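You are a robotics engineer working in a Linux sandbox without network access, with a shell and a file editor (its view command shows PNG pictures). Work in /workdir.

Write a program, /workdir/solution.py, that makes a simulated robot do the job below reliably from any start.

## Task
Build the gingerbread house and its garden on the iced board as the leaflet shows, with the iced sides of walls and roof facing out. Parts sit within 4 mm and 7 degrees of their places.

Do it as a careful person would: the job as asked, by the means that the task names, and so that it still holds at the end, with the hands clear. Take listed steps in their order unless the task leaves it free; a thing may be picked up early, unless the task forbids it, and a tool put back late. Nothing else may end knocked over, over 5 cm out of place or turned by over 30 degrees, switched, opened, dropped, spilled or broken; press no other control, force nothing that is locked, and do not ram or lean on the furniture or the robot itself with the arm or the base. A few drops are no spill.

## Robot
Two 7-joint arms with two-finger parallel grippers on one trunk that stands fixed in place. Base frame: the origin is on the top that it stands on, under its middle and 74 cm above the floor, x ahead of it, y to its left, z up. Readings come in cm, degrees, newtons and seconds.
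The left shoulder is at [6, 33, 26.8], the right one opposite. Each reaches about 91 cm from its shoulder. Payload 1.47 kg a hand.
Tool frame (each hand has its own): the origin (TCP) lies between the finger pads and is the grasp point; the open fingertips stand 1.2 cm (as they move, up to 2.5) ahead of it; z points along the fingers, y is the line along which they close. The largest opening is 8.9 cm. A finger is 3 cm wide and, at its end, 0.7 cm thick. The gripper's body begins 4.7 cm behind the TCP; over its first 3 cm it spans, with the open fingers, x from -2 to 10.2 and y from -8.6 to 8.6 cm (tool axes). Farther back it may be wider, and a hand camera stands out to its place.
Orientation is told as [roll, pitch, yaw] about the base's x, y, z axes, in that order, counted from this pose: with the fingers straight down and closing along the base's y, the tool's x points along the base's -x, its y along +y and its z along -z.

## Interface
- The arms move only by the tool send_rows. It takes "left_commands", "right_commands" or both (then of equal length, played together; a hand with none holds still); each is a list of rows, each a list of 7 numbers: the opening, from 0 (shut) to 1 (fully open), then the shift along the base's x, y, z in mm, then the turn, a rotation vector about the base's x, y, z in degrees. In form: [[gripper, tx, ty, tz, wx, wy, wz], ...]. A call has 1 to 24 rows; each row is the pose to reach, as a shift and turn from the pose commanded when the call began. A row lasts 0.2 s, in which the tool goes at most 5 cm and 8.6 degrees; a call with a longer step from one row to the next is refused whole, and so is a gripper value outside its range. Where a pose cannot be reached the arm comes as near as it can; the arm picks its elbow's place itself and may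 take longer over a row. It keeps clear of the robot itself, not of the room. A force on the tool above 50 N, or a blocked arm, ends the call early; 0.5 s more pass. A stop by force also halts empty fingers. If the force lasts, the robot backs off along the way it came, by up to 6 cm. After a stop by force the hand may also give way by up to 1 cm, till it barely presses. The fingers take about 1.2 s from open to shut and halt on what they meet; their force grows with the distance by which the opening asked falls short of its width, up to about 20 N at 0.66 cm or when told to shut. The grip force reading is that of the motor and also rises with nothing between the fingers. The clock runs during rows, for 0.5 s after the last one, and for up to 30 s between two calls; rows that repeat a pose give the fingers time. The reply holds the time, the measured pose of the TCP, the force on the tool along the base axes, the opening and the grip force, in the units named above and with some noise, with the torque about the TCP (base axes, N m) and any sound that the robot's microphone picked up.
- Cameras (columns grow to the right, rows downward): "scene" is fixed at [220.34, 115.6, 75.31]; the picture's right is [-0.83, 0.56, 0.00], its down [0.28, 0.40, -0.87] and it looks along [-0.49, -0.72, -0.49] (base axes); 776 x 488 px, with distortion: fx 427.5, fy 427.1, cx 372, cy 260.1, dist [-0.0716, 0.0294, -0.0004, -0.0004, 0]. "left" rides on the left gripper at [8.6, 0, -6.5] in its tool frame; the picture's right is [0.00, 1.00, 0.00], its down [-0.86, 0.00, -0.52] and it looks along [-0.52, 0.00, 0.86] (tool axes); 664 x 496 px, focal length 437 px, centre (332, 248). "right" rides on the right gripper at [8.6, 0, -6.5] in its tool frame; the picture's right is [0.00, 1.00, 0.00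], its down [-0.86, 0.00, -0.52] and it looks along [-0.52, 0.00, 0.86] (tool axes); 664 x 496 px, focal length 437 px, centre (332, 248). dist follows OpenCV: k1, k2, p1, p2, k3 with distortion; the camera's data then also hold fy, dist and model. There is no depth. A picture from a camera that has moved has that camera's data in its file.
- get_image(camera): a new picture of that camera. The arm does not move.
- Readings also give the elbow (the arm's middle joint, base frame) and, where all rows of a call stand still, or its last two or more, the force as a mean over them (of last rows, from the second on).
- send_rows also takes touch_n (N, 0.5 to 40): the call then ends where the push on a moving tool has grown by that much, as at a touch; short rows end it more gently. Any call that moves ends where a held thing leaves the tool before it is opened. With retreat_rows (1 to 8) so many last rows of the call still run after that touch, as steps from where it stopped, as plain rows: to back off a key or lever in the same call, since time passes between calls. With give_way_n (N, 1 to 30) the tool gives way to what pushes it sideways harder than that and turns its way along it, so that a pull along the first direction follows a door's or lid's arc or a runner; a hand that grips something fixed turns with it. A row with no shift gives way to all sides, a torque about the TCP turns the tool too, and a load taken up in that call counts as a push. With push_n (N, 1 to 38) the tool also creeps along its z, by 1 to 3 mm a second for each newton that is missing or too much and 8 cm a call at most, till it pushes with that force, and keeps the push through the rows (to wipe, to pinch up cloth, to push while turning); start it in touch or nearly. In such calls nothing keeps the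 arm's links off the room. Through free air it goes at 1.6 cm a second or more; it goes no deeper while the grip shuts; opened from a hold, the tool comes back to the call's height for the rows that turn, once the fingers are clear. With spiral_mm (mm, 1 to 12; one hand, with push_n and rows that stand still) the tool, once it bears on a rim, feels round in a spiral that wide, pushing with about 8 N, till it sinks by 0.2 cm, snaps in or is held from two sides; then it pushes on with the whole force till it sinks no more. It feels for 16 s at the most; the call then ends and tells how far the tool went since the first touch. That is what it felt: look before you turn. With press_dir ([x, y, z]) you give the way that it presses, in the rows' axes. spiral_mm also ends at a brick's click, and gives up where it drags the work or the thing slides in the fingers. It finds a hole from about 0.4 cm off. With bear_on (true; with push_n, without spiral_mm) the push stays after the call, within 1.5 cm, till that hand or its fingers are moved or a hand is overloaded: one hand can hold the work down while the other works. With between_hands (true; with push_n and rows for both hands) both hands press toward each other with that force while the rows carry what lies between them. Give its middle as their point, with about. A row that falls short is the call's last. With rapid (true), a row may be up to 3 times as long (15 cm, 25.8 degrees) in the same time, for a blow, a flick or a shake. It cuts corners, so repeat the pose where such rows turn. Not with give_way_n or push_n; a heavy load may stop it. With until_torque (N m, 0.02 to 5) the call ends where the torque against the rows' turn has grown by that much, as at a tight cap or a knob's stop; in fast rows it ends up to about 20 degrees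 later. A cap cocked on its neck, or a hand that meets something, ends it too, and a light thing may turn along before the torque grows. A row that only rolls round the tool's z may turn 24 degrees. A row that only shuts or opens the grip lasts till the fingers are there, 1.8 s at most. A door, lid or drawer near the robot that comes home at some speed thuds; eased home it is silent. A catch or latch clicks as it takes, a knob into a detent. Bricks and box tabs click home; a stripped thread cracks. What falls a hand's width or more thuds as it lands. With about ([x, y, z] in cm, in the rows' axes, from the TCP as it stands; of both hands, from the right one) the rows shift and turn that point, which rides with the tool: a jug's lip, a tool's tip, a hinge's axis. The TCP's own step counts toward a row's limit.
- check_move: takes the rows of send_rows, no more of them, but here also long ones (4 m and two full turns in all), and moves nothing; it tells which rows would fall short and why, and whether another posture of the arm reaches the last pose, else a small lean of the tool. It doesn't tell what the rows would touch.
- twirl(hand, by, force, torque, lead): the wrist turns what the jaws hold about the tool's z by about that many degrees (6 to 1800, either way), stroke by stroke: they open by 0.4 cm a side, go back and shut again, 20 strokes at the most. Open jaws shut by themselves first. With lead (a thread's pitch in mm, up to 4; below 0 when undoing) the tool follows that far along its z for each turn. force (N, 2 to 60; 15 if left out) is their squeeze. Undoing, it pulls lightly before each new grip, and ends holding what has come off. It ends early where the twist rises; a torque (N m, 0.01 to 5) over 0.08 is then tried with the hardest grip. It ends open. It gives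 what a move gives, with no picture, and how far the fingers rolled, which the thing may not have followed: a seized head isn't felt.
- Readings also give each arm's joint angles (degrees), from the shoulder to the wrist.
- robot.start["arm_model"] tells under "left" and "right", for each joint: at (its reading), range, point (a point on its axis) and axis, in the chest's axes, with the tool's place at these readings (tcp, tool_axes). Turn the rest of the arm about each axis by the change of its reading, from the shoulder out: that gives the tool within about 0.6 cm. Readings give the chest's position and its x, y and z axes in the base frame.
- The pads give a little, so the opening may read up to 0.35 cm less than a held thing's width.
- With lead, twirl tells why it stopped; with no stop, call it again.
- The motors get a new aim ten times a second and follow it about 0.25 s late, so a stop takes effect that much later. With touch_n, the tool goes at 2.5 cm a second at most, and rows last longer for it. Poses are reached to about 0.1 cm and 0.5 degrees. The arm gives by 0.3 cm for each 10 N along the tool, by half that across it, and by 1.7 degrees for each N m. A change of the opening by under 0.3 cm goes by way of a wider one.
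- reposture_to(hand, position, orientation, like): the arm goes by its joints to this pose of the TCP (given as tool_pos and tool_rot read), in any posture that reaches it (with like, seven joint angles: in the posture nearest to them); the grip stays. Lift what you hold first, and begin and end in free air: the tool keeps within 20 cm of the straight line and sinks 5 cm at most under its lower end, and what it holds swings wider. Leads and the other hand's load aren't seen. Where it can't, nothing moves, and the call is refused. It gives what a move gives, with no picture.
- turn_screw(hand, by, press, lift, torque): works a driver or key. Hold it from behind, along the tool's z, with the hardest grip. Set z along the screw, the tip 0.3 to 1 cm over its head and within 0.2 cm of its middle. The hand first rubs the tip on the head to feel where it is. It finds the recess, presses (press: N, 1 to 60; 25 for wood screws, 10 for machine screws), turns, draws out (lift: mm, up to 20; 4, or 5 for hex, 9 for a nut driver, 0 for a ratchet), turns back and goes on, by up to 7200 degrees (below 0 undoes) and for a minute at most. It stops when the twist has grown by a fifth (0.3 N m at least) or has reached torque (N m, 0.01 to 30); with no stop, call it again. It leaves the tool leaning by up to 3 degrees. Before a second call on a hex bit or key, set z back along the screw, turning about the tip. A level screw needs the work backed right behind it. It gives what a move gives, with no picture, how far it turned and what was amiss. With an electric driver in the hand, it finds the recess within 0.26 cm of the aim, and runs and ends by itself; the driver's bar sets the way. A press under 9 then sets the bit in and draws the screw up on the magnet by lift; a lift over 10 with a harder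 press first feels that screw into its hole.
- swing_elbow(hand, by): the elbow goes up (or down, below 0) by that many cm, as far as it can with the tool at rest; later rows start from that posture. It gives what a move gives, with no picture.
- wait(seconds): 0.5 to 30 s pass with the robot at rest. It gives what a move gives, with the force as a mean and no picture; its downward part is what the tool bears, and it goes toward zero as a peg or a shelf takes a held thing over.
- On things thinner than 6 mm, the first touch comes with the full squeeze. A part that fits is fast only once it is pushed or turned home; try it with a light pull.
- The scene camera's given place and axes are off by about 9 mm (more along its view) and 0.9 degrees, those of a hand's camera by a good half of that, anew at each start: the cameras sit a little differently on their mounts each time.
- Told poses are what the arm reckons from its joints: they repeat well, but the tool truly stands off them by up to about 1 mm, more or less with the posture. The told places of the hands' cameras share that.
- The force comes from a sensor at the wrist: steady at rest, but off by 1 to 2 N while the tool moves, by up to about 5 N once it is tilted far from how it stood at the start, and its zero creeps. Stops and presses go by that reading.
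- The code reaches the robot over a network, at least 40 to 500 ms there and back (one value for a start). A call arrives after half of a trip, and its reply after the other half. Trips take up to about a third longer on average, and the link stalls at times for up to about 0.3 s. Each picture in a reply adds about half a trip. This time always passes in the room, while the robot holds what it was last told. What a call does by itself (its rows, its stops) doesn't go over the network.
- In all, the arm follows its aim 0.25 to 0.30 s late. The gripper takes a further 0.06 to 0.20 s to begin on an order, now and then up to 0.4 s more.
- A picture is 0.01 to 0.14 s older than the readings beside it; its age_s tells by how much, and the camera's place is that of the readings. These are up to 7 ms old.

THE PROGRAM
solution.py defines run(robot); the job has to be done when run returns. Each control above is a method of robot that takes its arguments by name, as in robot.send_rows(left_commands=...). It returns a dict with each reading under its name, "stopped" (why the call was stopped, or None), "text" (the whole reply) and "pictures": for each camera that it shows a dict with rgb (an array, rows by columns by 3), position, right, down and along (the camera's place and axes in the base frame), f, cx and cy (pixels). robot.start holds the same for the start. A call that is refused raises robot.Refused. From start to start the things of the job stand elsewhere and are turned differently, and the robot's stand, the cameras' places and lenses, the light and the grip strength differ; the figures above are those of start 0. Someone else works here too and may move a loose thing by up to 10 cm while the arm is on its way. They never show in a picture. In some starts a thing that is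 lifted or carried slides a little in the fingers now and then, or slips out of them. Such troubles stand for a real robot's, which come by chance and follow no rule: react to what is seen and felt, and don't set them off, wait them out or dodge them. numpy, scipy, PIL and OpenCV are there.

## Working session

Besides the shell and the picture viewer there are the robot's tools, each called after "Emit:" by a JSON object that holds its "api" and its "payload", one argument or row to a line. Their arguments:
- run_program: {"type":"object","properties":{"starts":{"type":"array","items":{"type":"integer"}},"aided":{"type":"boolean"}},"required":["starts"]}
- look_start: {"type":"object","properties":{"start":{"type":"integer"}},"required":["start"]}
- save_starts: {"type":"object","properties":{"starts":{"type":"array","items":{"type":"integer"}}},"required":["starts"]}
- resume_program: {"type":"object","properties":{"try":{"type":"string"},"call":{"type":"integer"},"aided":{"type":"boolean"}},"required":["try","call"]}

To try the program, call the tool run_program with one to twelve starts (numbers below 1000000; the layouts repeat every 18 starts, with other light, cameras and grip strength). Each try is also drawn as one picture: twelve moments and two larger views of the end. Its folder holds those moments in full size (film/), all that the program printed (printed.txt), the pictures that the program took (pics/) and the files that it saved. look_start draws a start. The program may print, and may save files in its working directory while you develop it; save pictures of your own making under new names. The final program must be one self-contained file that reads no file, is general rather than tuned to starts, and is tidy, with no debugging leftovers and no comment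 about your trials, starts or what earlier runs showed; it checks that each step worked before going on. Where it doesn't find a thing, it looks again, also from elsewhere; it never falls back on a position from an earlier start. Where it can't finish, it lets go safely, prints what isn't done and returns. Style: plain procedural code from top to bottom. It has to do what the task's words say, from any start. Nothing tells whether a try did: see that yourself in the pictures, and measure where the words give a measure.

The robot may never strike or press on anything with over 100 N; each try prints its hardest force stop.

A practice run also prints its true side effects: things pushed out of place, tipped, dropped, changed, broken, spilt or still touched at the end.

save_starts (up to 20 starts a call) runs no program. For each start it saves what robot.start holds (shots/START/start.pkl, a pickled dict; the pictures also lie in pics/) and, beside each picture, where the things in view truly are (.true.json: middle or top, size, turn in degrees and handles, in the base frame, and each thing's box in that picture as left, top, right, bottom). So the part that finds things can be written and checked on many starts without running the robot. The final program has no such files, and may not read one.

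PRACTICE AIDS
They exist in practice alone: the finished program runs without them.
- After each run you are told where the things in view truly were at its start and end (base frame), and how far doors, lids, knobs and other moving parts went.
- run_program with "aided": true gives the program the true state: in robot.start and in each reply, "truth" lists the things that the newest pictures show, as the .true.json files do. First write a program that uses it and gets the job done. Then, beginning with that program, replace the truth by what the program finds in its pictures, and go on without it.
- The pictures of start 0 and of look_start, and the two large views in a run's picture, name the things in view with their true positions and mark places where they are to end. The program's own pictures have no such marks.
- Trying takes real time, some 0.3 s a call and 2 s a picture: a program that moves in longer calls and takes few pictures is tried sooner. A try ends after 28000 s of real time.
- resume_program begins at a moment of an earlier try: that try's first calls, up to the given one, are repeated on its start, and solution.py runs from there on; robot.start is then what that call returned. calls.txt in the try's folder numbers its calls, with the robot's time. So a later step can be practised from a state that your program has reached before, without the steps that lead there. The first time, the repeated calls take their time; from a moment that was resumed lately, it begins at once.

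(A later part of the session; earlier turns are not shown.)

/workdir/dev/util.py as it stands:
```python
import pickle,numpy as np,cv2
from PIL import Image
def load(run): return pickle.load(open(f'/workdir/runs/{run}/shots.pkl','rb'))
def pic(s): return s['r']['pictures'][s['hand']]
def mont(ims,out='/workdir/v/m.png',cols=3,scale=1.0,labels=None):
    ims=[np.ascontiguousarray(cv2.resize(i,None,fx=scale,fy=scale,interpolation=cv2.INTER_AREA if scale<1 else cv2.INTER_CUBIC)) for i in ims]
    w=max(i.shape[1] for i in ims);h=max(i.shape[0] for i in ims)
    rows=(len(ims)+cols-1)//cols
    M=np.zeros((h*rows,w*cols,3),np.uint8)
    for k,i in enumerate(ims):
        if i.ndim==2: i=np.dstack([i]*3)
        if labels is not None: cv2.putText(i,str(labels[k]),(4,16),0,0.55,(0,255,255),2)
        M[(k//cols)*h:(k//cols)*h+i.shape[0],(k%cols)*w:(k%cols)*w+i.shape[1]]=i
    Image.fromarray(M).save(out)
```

```bash
cd /workdir && cat src/d_finding.py
```

```text
# ---------------------------------------------------------------- looking

SURVEY_SPOTS = [[(50, -42), (45, -10), (22, -8), (48, 15), (48, 46), (24, 52), (16, 12)],
                [(60, 55), (30, 32), (60, 20), (60, -15), (28, -28), (35, -55)]]
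NOWHERE = shift(40, 30, -50)    # the record of a part that has not been found


def arms_by_nearness(job, spot):
    return sorted(job.arms, key=lambda arm: np.linalg.norm(arm.points[0, :2] - spot[:2]))


def look_at(job, arm, spot, distances, slants, worth=lambda eye: 0.0):
    """Takes a picture of a spot from a side that is worth it and easy to reach; None if there is none."""
    options = []
    for (rank, distance), slant, yaw in product(enumerate(distances), slants, range(0, 360, 20)):
        eye = turn(Z, yaw) @ turn(Y, 31 - slant) @ DOWN @ arm.mount
        eye[:3, 3] = spot - distance * eye[:3, 2]
        cost = rank + abs(slant - slants[0]) / 12 - worth(eye)
        options += [(cost + abs(roll) / 40, eye @ turn(Z, roll) @ inverse(arm.mount))
                    for roll in ((0, 60, -60) if slant > 40 else (0,))]
    reachable = []
    for cost, tool in sorted(options, key=lambda option: option[0]):
        posture = best_posture(job, arm, tool, arm.posture) if len(reachable) < 12 else None
        if posture is not None and moving_clearance(job, arm, [posture]) > 1.6:
            effort = awkwardness(arm, posture)[0] / 2 + np.abs(posture - arm.posture).max() / 100
            reachable.append((cost + effort, posture))
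    for _, posture in sorted(reachable, key=lambda option: option[0]):
        if travel(job, arm, posture):
            return take_picture(job, arm)
    return None


def look_alone(job, spot, *how):
    """The same with whichever arm can do it, while the other one keeps out of the way."""
    for arm in arms_by_nearness(job, spot):
        park(job, other_arm(job, arm))
        view = look_at(job, arm, spot, *how)
        if view is not None:
            return view
    return None


def look_anew(job, views):
    return [take_picture(job, view.arm) for view in views]


def look_round(job, spots, slants=(0, 15, 31)):
    views = [look_alone(job, np.r_[spot, 0], (52,), slants) for spot in spots]
    return [view for view in views if view is not None]


def share_in_sight(job, eye, part, hands=()):
    points = carry(where(part), part.shape.facets.points[::6])
    return 1 - hidden(eye, points, [*things_but(job, part), *hands]).mean()


def stands_in_deck(part):
    return getattr(part.base, "kind", None) in DECKS and part.local[2, 2] > 0.95 and part.local[2, 3] < DECK - 0.5


def in_slot(part):
    """Whether a flat part stands in a slot of a rack or of the board, which fixes its pose there."""
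    return stands_in_deck(part) and part.shape.high[1] < 0.4


def fit_deck(job, views, deck, leeway=(0.3, 0.3, 0.08, 0.05, 0.05, 0.7), reaches=(8, 5, 3)):
    """Refines the record of the board or of a rack, and tells which share of its edges is in place."""
    riders = [part for part in things_on(job, deck) if in_slot(part) and deck.kind in PACKED]
    return fit(job, views, deck, leeway, reaches, riders).share


def align(job, view, deck):
    """Corrects where a view was taken from, so that it agrees with the record of the board or of a rack."""
    known = deck.local
    fit_deck(job, [view], deck)
    view.eye, deck.local = known @ inverse(deck.local) @ view.eye, known


def note_large_things(job, views, kinds):
    """Records those of the large things that the views show. True if they show all."""
    for kind in kinds:
        pattern, least = PATTERNS[kind]
        score, frame = locate(views, pattern)
        if score > least and kind in job.large:
            job.large[kind].local = frame
        elif score > least:
            job.large[kind] = add_thing(job, kind, frame)
    for arm in job.arms if "leaflet" in job.large else []:
        arm.swing = free_swing(job, arm)
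    return all(kind in job.large for kind in kinds)


def roll_and_look(job, arm, angles):
    return [take_picture(job, arm) for angle in angles if travel(job, arm, np.r_[arm.posture[:6], angle])]


def calibrate_over_board(job, arm, survey_views):
    park(job, other_arm(job, arm))
    middle, views = middle_of(job.board) * (1, 1, 0), [view for view in survey_views if view.arm is arm]
    for drawn_in, height in product((0, 4, 8, 12), (19, 24)):
        spot = middle + height * Z + drawn_in * unit((arm.points[0] - middle) * (1, 1, 0))
        postures = [best_posture(job, arm, pose(spot) @ turn(Z, yaw) @ DOWN) for yaw in range(0, 360, 90)]
        postures = sorted((q for q in postures if q is not None), key=lambda q: q[6])
        if postures and travel(job, arm, postures[0]):
            views += roll_and_look(job, arm, (-110, 0, 110))
            if calibrate(job, arm, views):
                return True
    return False


def survey(job):
    """Finds the leaflet, the board and the racks, and calibrates the cameras. Gives the views, or None."""
    views = []
    for arm in job.arms:
        glide(job, arm, shift(z=max(0, 35 - where(arm)[2, 3])) @ where(arm), step=4)
        eyes = {roll: tool_at(arm, np.r_[arm.posture[:6], roll]) @ arm.mount for roll in range(-160, 161, 20)}
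        views += roll_and_look(job, arm, [max(eyes, key=lambda roll: point_of(inverse(eyes[roll]), 15 * X)[2])])
        glide(job, arm, shift(z=4) @ where(arm) @ turn(Y, -20))
        views.append(take_picture(job, arm))
    note_large_things(job, views, ["leaflet"])
    for spots in SURVEY_SPOTS:
        views += look_round(job, spots)
        if note_large_things(job, views, PATTERNS):
            break
    if not all(kind in job.large for kind in DECKS):
        return None
    job.board = job.large["board"]
    if not all(calibrate_over_board(job, arm, views) for arm in job.arms):
        return None
    for view in views:
        view.eye = view.told @ view.arm.mount_error
    for kind, parts in PACKED.items():
        rack = job.large[kind]
        for part, *spot in parts:
            add_thing(job, part, pose(spot), rack)
        fit(job, views, rack, (1.5, 1.5, 0.02, 0.01, 0.01, 3), (14, 8, 5, 3), things_on(job, rack))
    add_thing(job, "clutter", where(job.large["house rack"]))
    for view in views:
        note_background(job, view)
    return views


# ---------------------------------------------------------------- finding loose parts

SIDES_UP = [np.eye(4), turn(X, 90), turn(X, -90), turn(Y, 90), turn(Y, -90), turn(X, 180)]


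def ground(job, spot):
    """The height of the surface under a spot."""
    decks = [job.large[kind] for kind in DECKS]
    return DECK if clearance(np.array([[spot[0], spot[1], DECK / 2, 0]]), decks, table=False) < 0 else 0.0


def resting(form, spot, attitude, height):
    """The pose of a shape that rests in this attitude at a height, with its middle over a spot."""
    lowest = carry(attitude, form.corners)[:, 2].min()
    return pose(np.r_[spot[:2] - point_of(attitude, form.middle)[:2], height - lowest]) @ attitude


def sightings(job, views, part):
    """Where the views show something like the part that nothing else accounts for: scores and poses."""
    form, found = part.shape, []
    colour = "stripes" if part.kind == "cane" else form.pieces[0].colour
    heights = [np.ptp(carry(side, form.corners)[:, 2]) for side in SIDES_UP]
    attitudes = [turn(Z, yaw) @ side for side, height in zip(SIDES_UP, heights) if height < 1.8 * min(heights)
                 for yaw in range(0, 360, 15)]
    offsets = pose(np.r_[[(0, 0, 0)], ring(1.3, count=6), ring(2.6, count=12)], np.tile(np.eye(3), (19, 1, 1)))
    for view in views:
        maps = evidence(job, [view], part)
        mask = np.uint8((colour_map(view, colour) > 0.6) & (morph(np.abs(maps[0][2]), cv2.MORPH_ERODE, 5) > 0))
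        _, _, stats, middles = cv2.connectedComponentsWithStats(morph(mask, cv2.MORPH_CLOSE, 15))
        for blob in np.argsort(-stats[1:, cv2.CC_STAT_AREA])[:8] + 1:
            height = ground(job, on_plane(view, middles[blob], 2))
            spot = on_plane(view, middles[blob], 1 + height)
            if stats[blob, cv2.CC_STAT_AREA] >= 10 and -5 < spot[0] < 85 and abs(spot[1]) < 90:
                level = np.array([resting(form, spot, attitude, height) for attitude in attitudes])
                guesses = (offsets[:, None] @ level).reshape(-1, 4, 4)
                found += search(maps, form, guesses, (0.6, 0.6, 0.2, 3, 3, 10), keep=2)[:1]
    return sorted((entry for entry in found if entry[0] > 0.25), key=lambda entry: -entry[0])


def pin_down(job, views, part):
    """Finds the full pose of a part in views from different sides, near its record. True if it is there."""
    if len(views) < 2:
        return False
    form, maps, rough = part.shape, evidence(job, views, part), middle_of(part)
    tumbles = np.c_[np.zeros((500, 3)), Rotation.random(500, random_state=0).as_rotvec(degrees=True)]
    starts = [where(part)]
    for view in views:
        for _, frame in sightings(job, [view], part):
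            ray = point_of(frame, form.middle) - view.eye[:3, 3]
            if np.linalg.norm(point_of(frame, form.middle) - rough) < 4:
                at_depths = np.array([pose(ray * rise / ray[2]) @ frame for rise in np.arange(-2.4, 2.5, 0.3)])
                starts.append(at_depths[np.argmax(likeness(maps, form, at_depths))])
    tumbled = np.concatenate([nudged(start, tumbles, form.middle) for start in starts[:4]])
    results = []
    for _, frame in (search(maps, form, starts, (0.3, 0.3, 0.3, 5, 5, 5), keep=2)
                     + search(maps, form, tumbled, (0.7, 0.7, 0.7, 15, 15, 15), keep=8)[:3]):
        note_pose(part, frame, part.base)
        agreeing = fit(job, views, part, (0.4, 0.4, 0.4, 8, 8, 8), (6, 4, 3, 3)).share
        results.append((agreeing * likeness(maps, form, where(part)[None])[0], where(part)))
    score, frame = max(results, key=lambda result: result[0])
    note_pose(part, frame, part.base)
    settle(job, views, part)
    return score > 0.3


def settle(job, views, part):
    """Makes the record of a part exactly level, unless the views agree clearly better with a tilt."""
    frame, form, tilted = where(part), part.shape, agreement(job, views, [part], 2.5)
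    up = frame[:3, :3] @ np.round(frame[2, :3] * 0.6)
    if up[2] > 0.95:
        righting = turn(unit(np.cross(up, Z)), np.degrees(np.arccos(min(up[2], 1))))
        levels = [resting(form, middle_of(part), righting @ pose(axes=frame[:3, :3]), height) for height in (0, DECK)]
        note_pose(part, min(levels, key=lambda level: apart(frame, level, form.middle)[0]), part.base)
        fit(job, views, part, (0.3, 0.3, 0.01, 0.05, 0.05, 5), (6, 4, 3))
        nearly = close_to(frame, where(part), 0.3, 5, form.middle)
        if not nearly and agreement(job, views, [part], 2.5).count < 0.88 * tilted.count:
            note_pose(part, frame, part.base)


def look_closely(job, thing, distances=(25, 33, 42)):
    """Views of a thing from two sides, as far as they can be had."""
    views = []

    def worth(eye):
        spread = min([np.linalg.norm(eye[:3, 2] - view.eye[:3, 2]) for view in views] + [0.7])
        return 8 * share_in_sight(job, eye, thing) + 12 * spread

    for _ in range(2):
        views += filter(None, [look_alone(job, middle_of(thing), distances, (25, 12, 38), worth)])
    return views


def find(job, part, views):
    """Finds a loose part in the views or, failing that, by looking round again. True if it is found."""
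    for spots in [[]] + SURVEY_SPOTS:
        views, tried = look_round(job, spots, (22, 10, 31)) if spots else views, []
        note_pose(part, NOWHERE, None)
        for _, frame in sightings(job, views, part):
            if len(tried) < 4 and not any(close_to(frame, other, 3, 180, part.shape.middle) for other in tried):
                tried.append(frame)
                note_pose(part, frame, None)
                if pin_down(job, look_closely(job, part), part):
                    return True
    note_pose(part, NOWHERE, None)
    return False


def find_deck_again(job, deck):
    """Looks for the board or a rack round about its record, in case it was moved."""
    views = look_round(job, [middle_of(deck)[:2] + (0, aside) for aside in (-7, 7)])
    if fit_deck(job, views, deck) < 0.4 and note_large_things(job, views, [deck.kind]):
        fit_deck(job, views, deck, (1.5, 1.5, 0.02, 0.01, 0.01, 3), (14, 8, 5, 3))


def find_again(job, part):
    """Looks for a part whose record is in doubt: where it was, then round about. True if it is found."""
    if getattr(part.base, "kind", None) in DECKS:
        find_deck_again(job, part.base)
    spot, views = middle_of(part), look_closely(job, part)
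    if in_slot(part) and agreement(job, views, [part], 4).share > 0.5:
        return True
    note_pose(part, where(part), None)
    return pin_down(job, views, part) or find(job, part, look_round(job, [spot[:2]]))
```

```bash
cd /workdir && cat src/e_planning.py src/f_handling.py
```

```text
# ---------------------------------------------------------------- planning a move

def either_way(frame, ways=2):
    return [frame @ turn(Z, yaw) for yaw in range(0, 360, 360 // ways)]


def place(name, kind, poses, lift=1.2, let_go=None, base="board"):
    """The poses that are right at a place, and those in which a part may be let go. A stopover has no name."""
    return SimpleNamespace(name=name, kind=kind, poses=poses, let_go=let_go or poses, lift=lift, base=base)


def roof_place(name, side):
    """The roof's lower edge rests in the gables' hooks; the ridge stays raised where a finger needs room."""
    seated = shift(0, 3.6, 11.8) @ turn(Z, 90 * side) @ turn(X, PITCH - 90) @ shift(0, -0.35, -7.75)
    raised_by = [seated @ shift(0, 0.35, 0.7 * np.sin(np.radians(angle))) @ turn(X, angle) @ shift(0, -0.35)
                 for angle in (1, 13)]
    return place(name, "roof", [seated], 1.2, raised_by)


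def leaflet_steps():
    sides = (("left", -1), ("right", 1))
    return [
        place("gable with the window", "back gable", [shift(0, 7.75, SLOT_FLOOR) @ turn(Z, 180)]),
        *[place(f"{name} wall", "wall", [shift(4.65 * side, 3.6, SLOT_FLOOR) @ turn(Z, 90 * side)])
          for name, side in sides],
        place("gable with the doorway", "front gable", [shift(0, -0.55, SLOT_FLOOR)]),
        place("door", "door", either_way(shift(1.8, -2.7, SLOT_FLOOR) @ turn(Z, 90))),
        *[roof_place(f"{name} roof", side) for name, side in sides],
        place("chimney", "chimney", either_way(shift(0, 3.6, 11.58))),
        *[place(f"{name} tree foot", "tree foot", either_way(shift(9.5 * side, -4.4, SLOT_FLOOR)))
          for name, side in sides],
        *[place(f"{name} tree tip", "tree tip", either_way(shift(9.5 * side, -4.4, 1.85) @ turn(Z, 90)), 4.75)
          for name, side in sides],
        *[place(f"{name} candy cane", "cane", [shift(10.2 * side, 5.6, SLOT_FLOOR) @ turn(Z, 90 - 90 * side)])
          for name, side in sides],
        *[place(f"gumdrop {k + 1}", colour + " gumdrop", either_way(shift(3.6 * k - 5.4, -7.7, SLOT_FLOOR), 6))
          for k, colour in enumerate(("orange", "purple", "purple", "orange"))],
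    ]


def holds(closing, width, points, leans, depths, cost=0.0, ahead=-Z):
    """Ways to hold a part: the tool's pose in the part's frame, the width between the fingers and a cost.

    The fingers close along an axis, lean about it from pointing ahead, and reach past a point by a depth.
    Earlier entries of the lists are the better ones.
    """
    result = []
    for (a, point), (b, lean), (c, depth) in product(enumerate(points), enumerate(leans), enumerate(depths)):
        for angle, flip in product({lean, -lean}, (1, -1)):
            along = spin(closing, angle) @ ahead
            axes = np.transpose([np.cross(flip * closing, along), flip * closing, along])
            result.append(SimpleNamespace(tool=pose(point + (depth - fingertip(width)) * along, axes), width=width,
                                          cost=cost + 0.5 * (a + b + c)))
    return result


def cane_holds():
    """By the flat of the hook, across the shaft with the fingers' ends or corners, across the hook, or end to end."""
    result = holds(Y, 0.96, [(0.7, 0, 7.0)], UPRIGHT, [1.6]) + holds(X, 2.98, [(1.03, 0, 6.2)], [90], [0.38], 1.0)
    for lean, heights, cost in ((90, (4.2, 3.2, 2.1, 1.0), 0), (75, (4.2, 3.2), 0.2), (60, (3.8, 2.6), 0.6),
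                                (45, (3.2, 2.0), 1.0)):
        depth = (0.38 - 1.5 * np.cos(np.radians(lean))) / np.sin(np.radians(lean))
        result += holds(X, 0.96, [(0, 0, z) for z in heights], [lean], [depth], cost)
    for slant, width in ((12, 8.1), (3, 8.0), (21, 8.0)):
        across, _, along = spin(Y, slant).T
        result += holds(along, width, [(0.49, 0, 4.04) + x * across for x in (0, 0.7, -0.7)], [90], [0.38], 1.5, across)
    return result


UPRIGHT = (0, 15, 30)
HOLDS = {
    "back gable": holds(Y, 0.7, [(0, 0, 10)], UPRIGHT, [2.0]),
    "front gable": holds(Y, 0.7, [(0, 0, 10)], UPRIGHT, [2.0]),
    "wall": holds(Y, 0.7, [(0, 0, 5.2)], UPRIGHT, [1.8]),
    "roof": holds(Y, 0.7, [(0, 0, 7.0)], UPRIGHT, [2.0, 1.3]),
    "door": holds(Y, 0.7, [(x, 0, 4.2) for x in (0, 0.6, -0.6)], UPRIGHT, [1.1]),
    "tree foot": holds(Y, 0.6, [(0, 0, 4.0)], UPRIGHT, [1.5]),
    "tree tip": holds(Y, 0.6, [(2.05, 0, 3.2), (-2.05, 0, 3.2)], [0], [1.5]),
    "chimney": holds(Y, 2.56, [(0, 0, 3.2)], (0, 20, 40, 60, 80), [1.2, 0.5])
    + holds(X, 3.76, [(0, 0, 3.2)], (0, 20, 40, 60, 80), [1.2, 0.5], 0.3),
    "cane": cane_holds(),
}
HOLDS["purple gumdrop"] = HOLDS["orange gumdrop"] = [
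    hold for closing in ring(1, count=12)[:6] for hold in holds(closing, 1.8, [(0, 0, 2)], [0], [0.6])]


def backed_off(tool, distance):
    return tool @ shift(z=-distance)


def room_for_hand(job, part, tool, width):
    """How wide the fingers can open round a part, and the room that the hand has there, open or shut."""
    def room_at(gap, tools):
        balls = carry_balls(np.array(tools), hand_balls(round(gap, 1)))
        if (balls[:, 2] - balls[:, 3]).min() < 0.03:
            return -1.0
        return clearance(balls, things_but(job, part), table=False, enough=0.6)

    shut = room_at(width, [tool])
    for extra in (1.4, 0.9, 0.5):
        gap = min(width + extra, FULL_GAP)
        room = min(shut, room_at(gap, [tool, backed_off(tool, 2.5)])) if shut > -0.2 else shut
        if room >= min(shut, 0.2):
            break
    return gap, room


def reach(job, arm, tools, near):
    """Postures in which an arm goes straight through the poses, or None."""
    postures = [best_posture(job, arm, tools[0], near, with_other=False)]
    for tool in tools[1:]:
        options = postures_for(arm, tool)
        if postures[-1] is None or not len(options):
            return None
        changes = np.abs(options - postures[-1]).max(1)
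        postures.append(options[np.argmin(changes)])
        if changes.min() > 30 or arm_clearance(job, arm, postures[-1:], with_other=False) < 0.7:
            return None
    return postures


def hover_height(job, part, target, least):
    """How far above its target a part hangs clear of everything."""
    for height in np.arange(least + 1, 13):
        if clearance(part_balls(part, shift(z=height) @ target), things_but(job, part)) > 0.9:
            break
    return height


def ways_to_take(job, part):
    """The holds that a part offers where it is, each with the fingers' opening and the room round them."""
    if in_hand(part):
        return [(SimpleNamespace(tool=inverse(part.local), width=part.base.held_width, cost=0.0), None, 0.6)]
    ways = [(hold, *room_for_hand(job, part, where(part) @ hold.tool, hold.width))
            for hold in HOLDS[part.kind] if (where(part) @ hold.tool)[2, 2] < -0.3]
    return [way for way in ways if way[2] > 0.03]


def plan_move(job, part, spot):
    """The best way for one hand to take a part and bring it to a place, or None."""
    base, options = where(job.large[spot.base]), []
    strays = [thing for thing in things_but(job, part) if thing.kind in HOLDS and not (thing.place and spot.name)]
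    targets = [(frame, hover_height(job, part, base @ frame, spot.lift)) for frame in spot.let_go
               if clearance(part_balls(part, base @ frame), strays, table=False) > 0.2]
    for (hold, gap, room), (target, hover) in product(ways_to_take(job, part), targets):
        release, room_there = room_for_hand(job, part, base @ target @ hold.tool, hold.width)
        cost = hold.cost + 3 * (1.2 - room - room_there) + min(apart(target, one)[1] for one in spot.poses) / 5
        if room_there > 0.03:
            options.append(dict(cost=cost, hold=hold, gap=gap, release=release, target=target, hover=hover))
    best, arms = None, [part.base] if in_hand(part) else job.arms
    for option, arm in product(sorted(options, key=lambda option: option["cost"]), arms):
        if best is not None and option["cost"] + 1 > best.total:
            break
        taking, placing = where(part) @ option["hold"].tool, base @ option["target"] @ option["hold"].tool
        first = [arm.posture] * 2 if in_hand(part) else reach(job, arm, [backed_off(taking, 6), taking], arm.posture)
        last = first and reach(job, arm, [shift(z=option["hover"] + 3) @ placing, placing], first[0])
        if last:
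            total = option["cost"] + awkwardness(arm, [first[1], last[1]]).sum() / 2
            if best is None or total < best.total:
                best = SimpleNamespace(**option, total=total, arm=arm, part=part, spot=spot, first=first, last=last)
    return best


def stands(part):
    """Places where a part can stand upright for a new grip."""
    if part.kind == "cane":
        return [place(None, part.kind, either_way(shift(x, y, SLOT_FLOOR), 12), base=deck) for deck, x, y in CANE_HOLES]
    slots = [(rack, spot) for rack, parts in PACKED.items() for kind, *spot in parts if kind == part.kind]
    return [place(None, part.kind, either_way(pose(spot), 8 if spot[2] == DECK else 2), DECK - spot[2], base=rack)
            for rack, spot in slots or FREE_SPOTS]


def lay_bys(part):
    """Places on the racks where a part can lie for a new grip."""
    lying = [shift(z=part.shape.high[1]) @ turn(X, side) @ pose(-part.shape.middle) for side in (90, -90)]
    return [place(None, part.kind, [way @ side for way in either_way(pose(spot), 8) for side in lying], 0, base=rack)
            for rack, spot in FREE_SPOTS]


def first_move(job, part, spots):
    return next(filter(None, (plan_move(job, part, spot) for spot in spots)), None)


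def leading_to(job, part, spots, goals):
    """The places, cut down to those poses from which the part can go on to one of the goals."""
    for spot in spots:
        known, poses = (part.base, part.local), []
        for frame in spot.poses:
            part.base, part.local = job.large[spot.base], frame
            poses += [frame] * bool(first_move(job, part, goals))
        part.base, part.local = known
        if poses:
            yield place(spot.name, spot.kind, poses, spot.lift, base=spot.base)


def plan_way(job, part, goals):
    """The first move of a way to one of the goals, with up to two changes of grip; None if there is none."""
    move = first_move(job, part, goals)
    if move is None:
        upright = list(leading_to(job, part, stands(part), goals))
        move = first_move(job, part, upright) or first_move(job, part, leading_to(job, part, lay_bys(part), upright))
    return move
# ---------------------------------------------------------------- taking a part

def steady_squeeze(job, arm):
    readings = [arm.squeeze]
    for _ in range(2):
        note_readings(job, job.robot.wait(seconds=0.5))
        readings.append(arm.squeeze)
    return np.mean(readings)


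def holding(job, arm):
    return arm.gap > arm.held_width - 0.35 and (arm.squeeze > 1.0 or steady_squeeze(job, arm) > 0.5)


def grip(job, move):
    """Closes the fingers just enough to hold a part. True if they hold it.

    On a thin part the gripper may give its full squeeze, which breaks a cookie, unless the opening
    asked is barely less than the part. Where the fingers stop varies, so this takes several goes.
    """
    arm, width, most = move.arm, move.hold.width, 10
    if move.part.kind == "cane":
        goes, most = [(0.45, 3.0)] * 2, np.inf
    elif width < 0.65:
        goes = zip(np.linspace(0.01, 0.025, 30), np.linspace(1.9, 0.4, 30).clip(1.1))
    elif width < 1.3:
        goes = zip(np.linspace(0.06, 0.09, 8), np.linspace(2.2, 1.3, 8))
    else:
        goes = zip((0.18, 0.22, 0.26), (2.5, 2.5, 1.5))
    for k, (short_by, enough) in enumerate(goes):
        set_gap(job, arm, width - short_by)
        if enough - 0.6 < arm.squeeze < most and enough < steady_squeeze(job, arm) < most:
            return abs(arm.gap - width) < 0.3
        set_gap(job, arm, max(move.gap - 0.07 * (k % 5), width + 0.5))
    return False


def still_there(job, view, part):
    """Refines the record of a part from a view just above it. False if it is no longer there."""
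    if part.base is not None:
        fit_deck(job, [view], part.base)
    if in_slot(part):
        seen = agreement(job, [view], [part], 4)
        return seen.share > 0.4 or seen.sought < 15
    before = where(part)
    if part.kind == "cane" and before[2, 2] > 0.95:
        seen = fit(job, [view], part, (0.03, 0.03, 0.01, 3, 3, 6), (12, 8, 5, 3), pivot=Z)
    else:
        seen = fit(job, [view], part, (0.3, 0.3, 0.005, 0.02, 0.02, 5 * ("gumdrop" not in part.kind)), (10, 6, 4, 3))
    return seen.share > 0.45 and close_to(before, where(part), 0.6, 12, part.shape.middle)


def reach_round(job, move):
    """Brings the open fingers down round a part, looking on the way that it is still there."""
    arm, part, hold = move.arm, move.part, move.hold
    glide(job, arm, backed_off(where(part) @ hold.tool, 6), gap=move.gap + 2, rest=1)
    if not still_there(job, take_picture(job, arm), part):
        return False
    tool = where(part) @ hold.tool
    glide(job, arm, backed_off(tool, 5), gap=move.gap, rest=1)
    if glide(job, arm, backed_off(tool, 0.6), step=0.35, touch_n=4):
        glide(job, arm, tool, step=0.12, touch_n=3)
    if not close_to(where(arm), tool, 0.25, 2):
        return False
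    if in_slot(part):
        return True
    seen = agreement(job, [take_picture(job, arm)], [part], 4)
    return seen.share > 0.3 or seen.sought < 15


def take(job, move):
    """Picks up a part and lifts it clear. True if the hand then holds it."""
    arm, part, hold = move.arm, move.part, move.hold
    park(job, other_arm(job, arm))
    if not travel(job, arm, move.first[0]):
        return False
    if not (reach_round(job, move) and grip(job, move)):
        set_gap(job, arm, max(arm.asked_gap, move.gap))
        glide(job, arm, tool_at(arm, move.first[0]))
        part.lost = True
        return False
    planned, pads = inverse(hold.tool), hold.tool[:3, 3]
    way_out = where(part)[:3, 2] if where(part)[2, 2] > 0.95 else Z
    offset = difference(planned, inverse(where(arm)) @ where(part), pads)
    part.base, part.local, part.place = arm, nudged(planned, offset * (1, 0, 1, 0, 1, 0), pads), None
    arm.held_width = hold.width
    glide(job, arm, *(pose(height * way_out) @ where(arm) for height in (0.7, 1.5, 6)), step=1.2)
    return True


# ---------------------------------------------------------------- placing a part

FEELING_ROUND = 0.07 * np.array([(0, 0), (0, 0), (0, 1), (0, -1), (1, 0), (-1, 0), (1, 1), (-1, -1), (1, -1), (-1, 1),
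                                 (0, 2), (0, -2), (2, 0), (-2, 0)])


def watch(job, move):
    """Brings the other hand's camera to where it sees the held part from its flat side."""
    arm, part = move.arm, move.part
    hand = SimpleNamespace(shape=hand_shape(round(arm.gap, 1)), base=arm, local=np.eye(4))

    def worth(eye):
        facing = abs(eye[:3, 2] @ where(arm)[:3, 1])
        return 16 * min(share_in_sight(job, eye, part, [hand]), 0.3) + 12 * min(facing, 0.8)

    arm.bound_for = move.last
    view = look_at(job, other_arm(job, arm), middle_of(part) - 3 * Z, (29, 23, 38, 48), (55, 45, 65), worth)
    arm.bound_for = []
    return view


def measure_hold(job, views, part):
    """Finds how a part sits in the fingers. It is taken to have slid only where that fits clearly better."""
    axes, known, pads = where(part.base)[:3, :3], where(part), point_of(inverse(part.local), Z)
    plain = fit(job, views, part, (0.12, 0, 0.05, 0, 0.7, 0), (6, 4, 3), axes=axes)
    best, least, leeway = part.local, plain.count + 6, np.array([0.4, 0, 0.4, 0, 6, 0])
    for start in (known, search(evidence(job, views, part), part.shape, [known], 2 * leeway, axes)[0][1]):
        note_pose(part, start, part.base)
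        result = fit(job, views, part, leeway * (0.4, 0, 0.4, 0, 1, 0), (10, 6, 4, 3), axes=axes, pivot=pads)
        if result.count > least and result.share > max(plain.share + 0.1, 0.5):
            best, least = part.local, result.count + 3
    part.local = best


def aim(job, move, views):
    """Measures the place and how the part sits in the fingers. Gives the tool's pose at the place."""
    base = job.large[move.spot.base]
    fit_deck(job, views[:1], base)
    for view in views[1:]:
        align(job, view, base)
    measure_hold(job, views, move.part)
    return where(base) @ move.target @ inverse(move.part.local)


def line_up(job, part, tool):
    """Brings the held part exactly over its place; the arm moves in steps of a millimetre, so it takes a few goes."""
    for tolerance in np.linspace(0.03, 0.08, 8):
        glide(job, part.base, tool, step=0.3, touch_n=3)
        if np.hypot(*difference(where(part), tool @ part.local)[:2]) < tolerance:
            return


def push_home(job, move, tool):
    """Lowers the part into its place until it bears. True if the hand got down, False if it met the rim."""
    arm, lift = move.arm, move.spot.lift
    glide(job, arm, shift(z=move.hover) @ tool)
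    if not glide(job, arm, shift(z=lift + 0.5) @ tool, step=0.4, touch_n=3):
        return False
    line_up(job, move.part, shift(z=lift + 0.25) @ tool)
    for force in (1.2, 2.0, 3.0):
        glide(job, arm, at_height(where(arm), tool[2, 3] - 0.15), step=0.1, touch_n=force)
        if not 0.2 < where(arm)[2, 3] - tool[2, 3] < lift - 0.35:
            break
    return where(arm)[2, 3] - tool[2, 3] < 0.3


def insert(job, move, views):
    """Fits the held part into its place, measuring anew from above after each miss. True once it is in."""
    arm, part, above, doubted = move.arm, move.part, where(move.arm), None
    for along, aside in FEELING_ROUND:
        tool, held = aim(job, move, views), part.local
        if room_for_hand(job, part, tool, move.hold.width)[1] < -0.15:
            return False
        across = unit(tool[:3, 1] * (1, 1, 0))
        if push_home(job, move, pose(along * np.cross(across, Z) + aside * across) @ tool) and holding(job, arm):
            seen = aim(job, move, look_anew(job, views)) if doubted is None else doubted
            part.local, doubted = held, tool
            if close_to(seen @ held, tool @ held, 0.35, 5, part.shape.middle):
                return True
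        glide(job, arm, at_height(where(arm), tool[2, 3] + move.hover), above, step=1.2)
        if not holding(job, arm):
            return False
        views = look_anew(job, views)
    return False


def put(job, move):
    """Carries the held part to its place, fits it and lets go. True if it went home."""
    arm, part, home = move.arm, move.part, False
    if holding(job, arm) and travel(job, arm, move.last[0]) and holding(job, arm):
        views = [view for view in (watch(job, move), take_picture(job, arm))[::-1] if view is not None]
        home = insert(job, move, views)
    if home:
        set_gap(job, arm, move.release)
        part.base = job.large[move.spot.base]
        part.local = min(move.spot.poses, key=lambda frame: sum(apart(frame, move.target)))
        glide(job, arm, backed_off(where(arm), 2.5), step=0.3)
        glide(job, arm, backed_off(where(arm), 5))
        move.views = look_anew(job, views)
    elif not holding(job, arm):
        note_pose(part, resting(part.shape, middle_of(part), turn(X, 90), 0), None)
        part.lost = True
    park(job, other_arm(job, arm))
    return home
```

```bash
cd /workdir && cat src/g_job.py dev/debug.py; cat dev/lg.sh dev/ed.py dev/off.py
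```

```text
# ---------------------------------------------------------------- the job

def carry_out(job, move):
    return (in_hand(move.part) or take(job, move)) and put(job, move)


def at_place(job, part, spot):
    """Whether the record of a part lies within the task's limits of a place."""
    local = inverse(where(job.board)) @ where(part)
    if "gumdrop" in part.kind:
        return close_to(local, spot.poses[0], 0.4, 180, part.shape.middle) and local[2, 2] > np.cos(np.radians(7))
    return any(close_to(local, frame, 0.4, 7, part.shape.middle) for frame in spot.poses)


def seen_at(job, part, spot, views):
    known = part.local
    for view in views:
        align(job, view, job.board)
    right = fit(job, views, part, (0.1, 0.1, 0.1, 1.5, 1.5, 2)).share > 0.4 and at_place(job, part, spot)
    part.local = known
    return right


def sits_right(job, part, spot, views):
    """Checks in the views that a part sits at its place; in doubt, it takes a closer look."""
    known, right = part.local, seen_at(job, part, spot, views)
    if not right:
        views = look_closely(job, part) or views
        right = seen_at(job, part, spot, views)
    if not right:
        present = likeness(evidence(job, views, part), part.shape, where(part)[None])[0] > -0.05
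        found = pin_down(job, views, part)
        right = at_place(job, part, spot) if found else present
        part.lost = not (found or present)
    if right:
        part.local, part.place = known, spot
    else:
        note_pose(part, where(part), None)
        part.place = None
    return right


def next_move(job, parts, goals):
    """The next move toward bringing one of the parts to one of the goals, or None."""
    for part in parts:
        part.lost = part.lost and not find_again(job, part)
        if part.lost:
            return None
    parts = [part for part in parts if in_hand(part)] or [part for part in parts if not in_slot(part)] or parts
    return next(filter(None, (plan(job, part, goals) for plan in (first_move, plan_way) for part in parts)), None)


def fill(job, spot):
    """Does one step of the leaflet. True once the part is seen to sit at its place."""
    parts = [part for part in job.things if part.kind == spot.kind and part.place is None]
    goals, stuck = [spot], False
    for _ in range(10):
        move = next_move(job, parts, goals)
        if move is None and stuck:
            break
        goals, stuck = [spot], move is None
        if stuck:
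            for part in parts:
                part.lost = not any(map(in_hand, parts))
        elif carry_out(job, move):
            if move.spot is spot and sits_right(job, move.part, spot, move.views):
                return True
        elif in_hand(move.part):
            goals = lay_bys(move.part) if spot.kind == "cane" else stands(move.part)
    return False


def filled(job, spot):
    return any(thing.place is spot for thing in job.things)


def clear_off_board(job, part):
    """Takes a stray part off the board."""
    for _ in range(4):
        corners = carry(inverse(where(job.board)) @ where(part), part.shape.corners)
        if not in_hand(part) and not (np.abs(corners) < (12.5, 9.5, 15)).all(1).any():
            return
        move = next_move(job, [part], lay_bys(part) if part.kind == "cane" else stands(part))
        if move is None:
            return
        carry_out(job, move)


def inspect(job):
    """Looks over the finished work, and takes each part that has left its place off the list."""
    views = look_closely(job, job.board, (40, 48))
    for view in views:
        align(job, view, job.board)
    for part in things_on(job, job.board):
        seen = agreement(job, views, [part], 4)
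        if seen.sought >= 30 and seen.share < 0.3:
            sits_right(job, part, part.place, views)


def build(job, steps):
    views = survey(job) or survey(job)
    if views is None:
        return
    loose = [add_thing(job, kind, NOWHERE) for kind in ("chimney", "cane", "cane")]
    for part in loose:
        part.lost = not find(job, part, views)
    for part in loose:
        clear_off_board(job, part)
    for _ in range(2):
        if not all(filled(job, spot) or fill(job, spot) for spot in steps):
            return
        inspect(job)
        if all(filled(job, spot) for spot in steps):
            return


def set_down(job, part):
    """Leaves a held part on a rack."""
    arm, move = part.base, first_move(job, part, lay_bys(part) + stands(part))
    if move is None or not put(job, move):
        glide(job, arm, at_height(where(arm), 2.5), step=0.3, touch_n=2)
        set_gap(job, arm, arm.held_width + 0.9)
        glide(job, arm, backed_off(where(arm), 7), step=0.5)


def run(robot):
    job = SimpleNamespace(robot=robot, arms=[load_arm(robot.start, hand) for hand in ("left", "right")],
                          things=[], large={})
    note_readings(job, robot.start)
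    add_thing(job, "trunk", np.eye(4))
    steps = leaflet_steps()
    build(job, steps)
    for part in filter(in_hand, job.things):
        set_down(job, part)
    for arm in job.arms:
        park(job, arm)
    left = [spot.name for spot in steps if not filled(job, spot)]
    print("Not done: " + ", ".join(left) if left else "The house and its garden are built.")


# ======== debug add-on
import pickle, time, traceback, sys
np.set_printoptions(precision=2, suppress=True, linewidth=200)
DBG = SimpleNamespace(job=None, t=0, truth=None, log=[], out=[], t0=time.time(), n=0, skip=False, failed=[])
NAMES = {'back gable':'gable with window','front gable':'gable with doorway','wall':'side wall cookie','roof':'roof cookie','door':'red door cookie','chimney':'chimney cookie','tree foot':'tree cookie with a foot','tree tip':'tree cookie with a tip','cane':'candy cane','board':'iced board','purple gumdrop':'gumdrop','orange gumdrop':'gumdrop'}
def say(*a):
    DBG.out.append(f"[{DBG.n} {DBG.t:.0f}s/{time.time()-DBG.t0:.0f} p{len(DBG.log)-1}] " + ' '.join(f'{x:.2f}' if isinstance(x, (float, np.floating)) else str(x) for x in a))
def off(thing):
    T = [t for t in DBG.truth or [] if t['name'] == NAMES.get(thing.kind)]
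    if not T: return ''
    t = min(T, key=lambda t: np.linalg.norm(t['centre'] - middle_of(thing)))
    return f"true-est {np.array(t['centre']) - middle_of(thing)} " + f"y{t['yaw']:.0f} t{t['tilt']}"
def state(job):
    idx = lambda b: None if b is None else b.hand if hasattr(b, 'hand') else [k for k, t in enumerate(job.things) if t is b][0]
    return dict(things=[(t.kind, t.local.copy(), idx(t.base), t.place and t.place.name, t.lost) for t in job.things], arms=[dict(vars(a)) for a in job.arms])
def wrap(name, show):
    f = globals()[name]
    def g(*a, **k):
        t = time.process_time(); r = f(*a, **k); t = time.process_time() - t
        m = show(r, *a, **k)
        if m is not None: say(name, *m, *([f'cpu {t:.1f}'] if t > 1 else []))
        return r
    globals()[name] = g
_fit = fit
def fit(job, views, thing, *a, **k):
    s = where(thing); r = _fit(job, views, thing, *a, **k); who = sys._getframe(1).f_code.co_name
    if who not in ('calibrate', 'pin_down', 'measure_hold'): say('  fit', who, thing.kind, [v.k for v in views], f'{r.count:.0f}/{r.sought}', difference(s, where(thing), thing.shape.middle), off(thing))
    return r
_tp = take_picture
def take_picture(job, arm):
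    v = _tp(job, arm); v.k = len(DBG.log); DBG.job = job
    p = dict(DBG.pic); p['rgb'] = cv2.imencode('.jpg', p['rgb'][..., ::-1], [cv2.IMWRITE_JPEG_QUALITY, 97, cv2.IMWRITE_JPEG_SAMPLING_FACTOR, cv2.IMWRITE_JPEG_SAMPLING_FACTOR_444])[1]
    DBG.log.append(dict(name=sys._getframe(1).f_code.co_name, hand=arm.hand, pic=p, truth=DBG.truth, state=state(job), n=DBG.n))
    return v
wrap('locate', lambda r, views, p, near=None: None if near is not None else (r[0], r[1][:2, 3], angle_about(Z, X, r[1][:3, 0])))
wrap('calibrate', lambda r, job, arm, v: (arm.hand, r, difference(np.eye(4), arm.mount_error), off(job.board)))
wrap('travel', lambda r, job, arm, q: None if r else ('FAILED', arm.hand, arm.posture, q))
wrap('look_at', lambda r, job, arm, spot, *a: None if r else ('NO VIEW', arm.hand, spot))
wrap('pin_down', lambda r, job, v, p: (p.kind, r, middle_of(p), where(p)[2, :3], off(p)))
wrap('next_move', lambda m, job, p, s, *a: ('=====', s[0].name, *((m.spot.name or m.spot.base + str(m.spot.lift), m.arm.hand, 'w', m.hold.width, m.hold.cost, m.cost, m.total, 'gap', m.gap, m.release, 'hover', m.hover) if m else ['NONE'])))
wrap('take', lambda r, job, m: (r, m.arm.squeeze, off(m.part)))
wrap('push_home', lambda r, job, m, tool: (r, difference(tool @ m.part.local, where(m.part))[:3]))
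wrap('sits_right', lambda r, job, p, s, v: (r, off(p)))
wrap('still_there', lambda r, job, v, p: None if r else (r, off(p)))
wrap('reach_round', lambda r, job, m: None if r else (r, off(m.part)))
wrap('find', lambda r, job, p, v: (p.kind, 'LOST') if not r else None)
wrap('find_again', lambda r, job, p: (p.kind, r, off(p)))
wrap('line_up', lambda r, job, p, t: (difference(t @ p.local, where(p))[:2] * 100,))
wrap('inspect', lambda r, job: ())
wrap('holding', lambda r, job, a: None if r else (r, a.gap, a.squeeze))
_ag = agreement
def agreement(job, views, things, *a):
    r = _ag(job, views, things, *a); who = sys._getframe(1).f_code.co_name
    if who != 'fit': say('  agree', who, things[0].kind, [v.k for v in views], f'{r.count:.0f}/{r.sought}')
    return r
_grip = grip
def grip(job, move):
    n = DBG.n; r = _grip(job, move); arm = move.arm; say('  grip', r, 'calls', DBG.n - n, arm.gap, arm.asked_gap, arm.squeeze); return r
_mh = measure_hold
def measure_hold(job, views, part):
    s = part.local; r = _mh(job, views, part); r = [_ag(job, [v], [part]) for v in views]; say('  hold', [v.k for v in views], *[f'{x.count:.0f}/{x.sought}' for x in r], difference(s, part.local)[[0, 2, 4]], off(part)); return r
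_fill = fill
def fill(job, spot):
    if DBG.skip and spot.kind in ('roof', 'chimney') or spot.name in DBG.failed: return True
    r = _fill(job, spot); say('FILL', spot.name, r)
    if not r: print('FAILED', spot.name); DBG.skip = True; DBG.failed.append(spot.name)
    return True
wrap('put', lambda r, job, m: (r, off(m.part)))
_run = run
def run(robot):
    def spy(name):
        f = getattr(robot, name)
        def g(**k):
            DBG.n += 1
            try: r = f(**k)
            except robot.Refused as e: say('REFUSED', name, str(e)[:150]); raise
            DBG.t = r.get('time_s', DBG.t); T = r.get('truth')
            if T: DBG.truth = T['things'] if isinstance(T, dict) else T
            if name == 'get_image': DBG.pic = r['pictures'][k['camera']]
            h = k.get('hand') or ('left' if 'left_commands' in k else 'right')
            extra = [l for l in r['text'].split('\n') if 'sound' in l.lower() or 'heard' in l.lower()]
            if r.get('stopped') or extra: say('    stop', name, h, r.get(h + '_tool_pos'), r.get(h + '_wrist_force'), r.get(h + '_finger_gap'), r.get(h + '_grasp_force'), str(r.get('stopped')).split(';')[0].replace('the force on the tool changed by as much as was asked', 'touch')[:140], extra or '')
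            if name == 'reposture_to':
                dq = np.abs(np.array(r[h + '_joint angles']) - k['like']).max()
                if dq > 15: say('    posture off', h, dq)
            return r
        setattr(robot, name, g)
    for n in ('send_rows', 'reposture_to', 'get_image', 'wait'): spy(n)
    try: _run(robot)
    except Exception: say(traceback.format_exc()); print(traceback.format_exc()[-600:])
    say('END'); print(DBG.out[-1])
    open('log.txt', 'w').write('\n'.join(DBG.out) + '\n')
    pickle.dump(dict(log=DBG.log, end=DBG.job and state(DBG.job)), open('log.pkl', 'wb'))
#!/bin/bash
# lg.sh run [egrep -v pattern]
cat runs/$1/log.txt | grep -Ev "${2:-zzzz}" | sed -E 's/ [0-9]+s\/[0-9]+ / /; s/ +/ /g; s/\[ /[/g; s/ \]/]/g; s/([ [-])0\./\1./g; s/true-est/Δ/; s/stopped in row/row/; s/\((left|right) hand\)//; s/send_rows //; s/ cpu [0-9.]+//; s/ : touch//; s/plan_move //; s/, / /g' | awk '!s[$0]++' | cut -c1-170
import glob
def rep(a,b,n=1):
    hits=[f for f in sorted(glob.glob('/workdir/src/*.py')) if a in open(f).read()]
    c=sum(open(f).read().count(a) for f in hits)
    assert c==n or (n==0 and c),(c,a)
    for f in hits: s=open(f).read();open(f,'w').write(s.replace(a,b))
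def func(name,new):
    import re
    for f in sorted(glob.glob('/workdir/src/*.py')):
        s=open(f).read();m=re.search(r'^def '+name+r'\(.*?(?=\n\n\n|\n?\Z)',s,re.S|re.M)
        if m:
            new=new.strip('\n');open(f,'w').write(s[:m.start()]+new+s[m.end()+(0 if new else 3):]);return
    raise KeyError(name)
import sys,time; sys.path.insert(0,'dev')
from util import *
import glob
for f in sorted(glob.glob('src/*.py')): exec(open(f).read())
np.set_printoptions(precision=2,suppress=True,linewidth=170)
class Fake:
    def get_image(self,camera): return dict(pictures={camera:self.p})
def mkjob(d):
    job=SimpleNamespace(robot=Fake(),arms=[load_arm(d,h) for h in('left','right')],things=[]);note_readings(job,d);return job
def mkview(job,l):
    p=dict(l['pic']);p['rgb']=cv2.imdecode(p['rgb'],1);job.robot.p=p
    arm=job.arms[l['hand']=='right'];arm.gap=l['gap'];arm.local=l['tool'];arm.posture=l['q']
    v=take_picture(job,arm);v.name=l['name'];return v
def yaw(T): return angle_about(Z,X,T[:3,0])
def draw(job,v,things=None,sc=1,crop=None):
    im=cv2.resize(v.rgb.astype(np.uint8),None,fx=sc,fy=sc,interpolation=cv2.INTER_CUBIC)
    for t in things or job.things:
        if t.kind in('trunk','clutter'):continue
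        P=carry(where(t),RIMS[0] if t.kind=='board' else outline(v,t.shape,where(t),3.5)[0])
        P=P[~hidden(v.eye,P,things_but(job,t)+v.hands)]
        for q in (project(v,P)+.5)*sc-.5:
            if abs(q).max()<5000: cv2.circle(im,tuple(np.round(q).astype(int).tolist()),1 if sc>1 else 0,(0,0,255),-1)
    if crop:
        q=((project(v,point_of(where(things[0]),things[0].shape.middle)))*sc).astype(int);q=np.clip(q,crop,np.array(im.shape[1::-1])-crop)
        im=im[q[1]-crop:q[1]+crop,q[0]-crop:q[0]+crop]
    return im
def loadrun(r):
    return pickle.load(open(glob.glob(f'runs/{r}*/log.pkl')[0] if not glob.glob(f'runs/{r}/log.pkl') else f'runs/{r}/log.pkl','rb'))
def job_of(st):
    job=SimpleNamespace(robot=Fake(),arms=[SimpleNamespace(**a) for a in st['arms']],things=[],large={})
    for k,l,b,p,lost in st['things']:
        t=add_thing(job,k,l.copy());t.lost=lost
        if p: t.place=[s for s in leaflet_steps() if s.name==p][0]
        if k in PATTERNS: job.large[k]=t
    for t,(k,l,b,p,lost) in zip(job.things,st['things']): t.base=None if b is None else job.arms[b=='right'] if isinstance(b,str) else job.things[b]
    job.board=job.large.get('board');return job
def at(D,k):
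    l=D['log'][k];job=job_of(l['state']);p=dict(l['pic']);p['rgb']=cv2.imdecode(p['rgb'],1)[...,::-1].copy();job.robot.p=p
    v=take_picture(job,job.arms[l['hand']=='right']);v.truth=l['truth'];v.name=l['name'];return job,v
```

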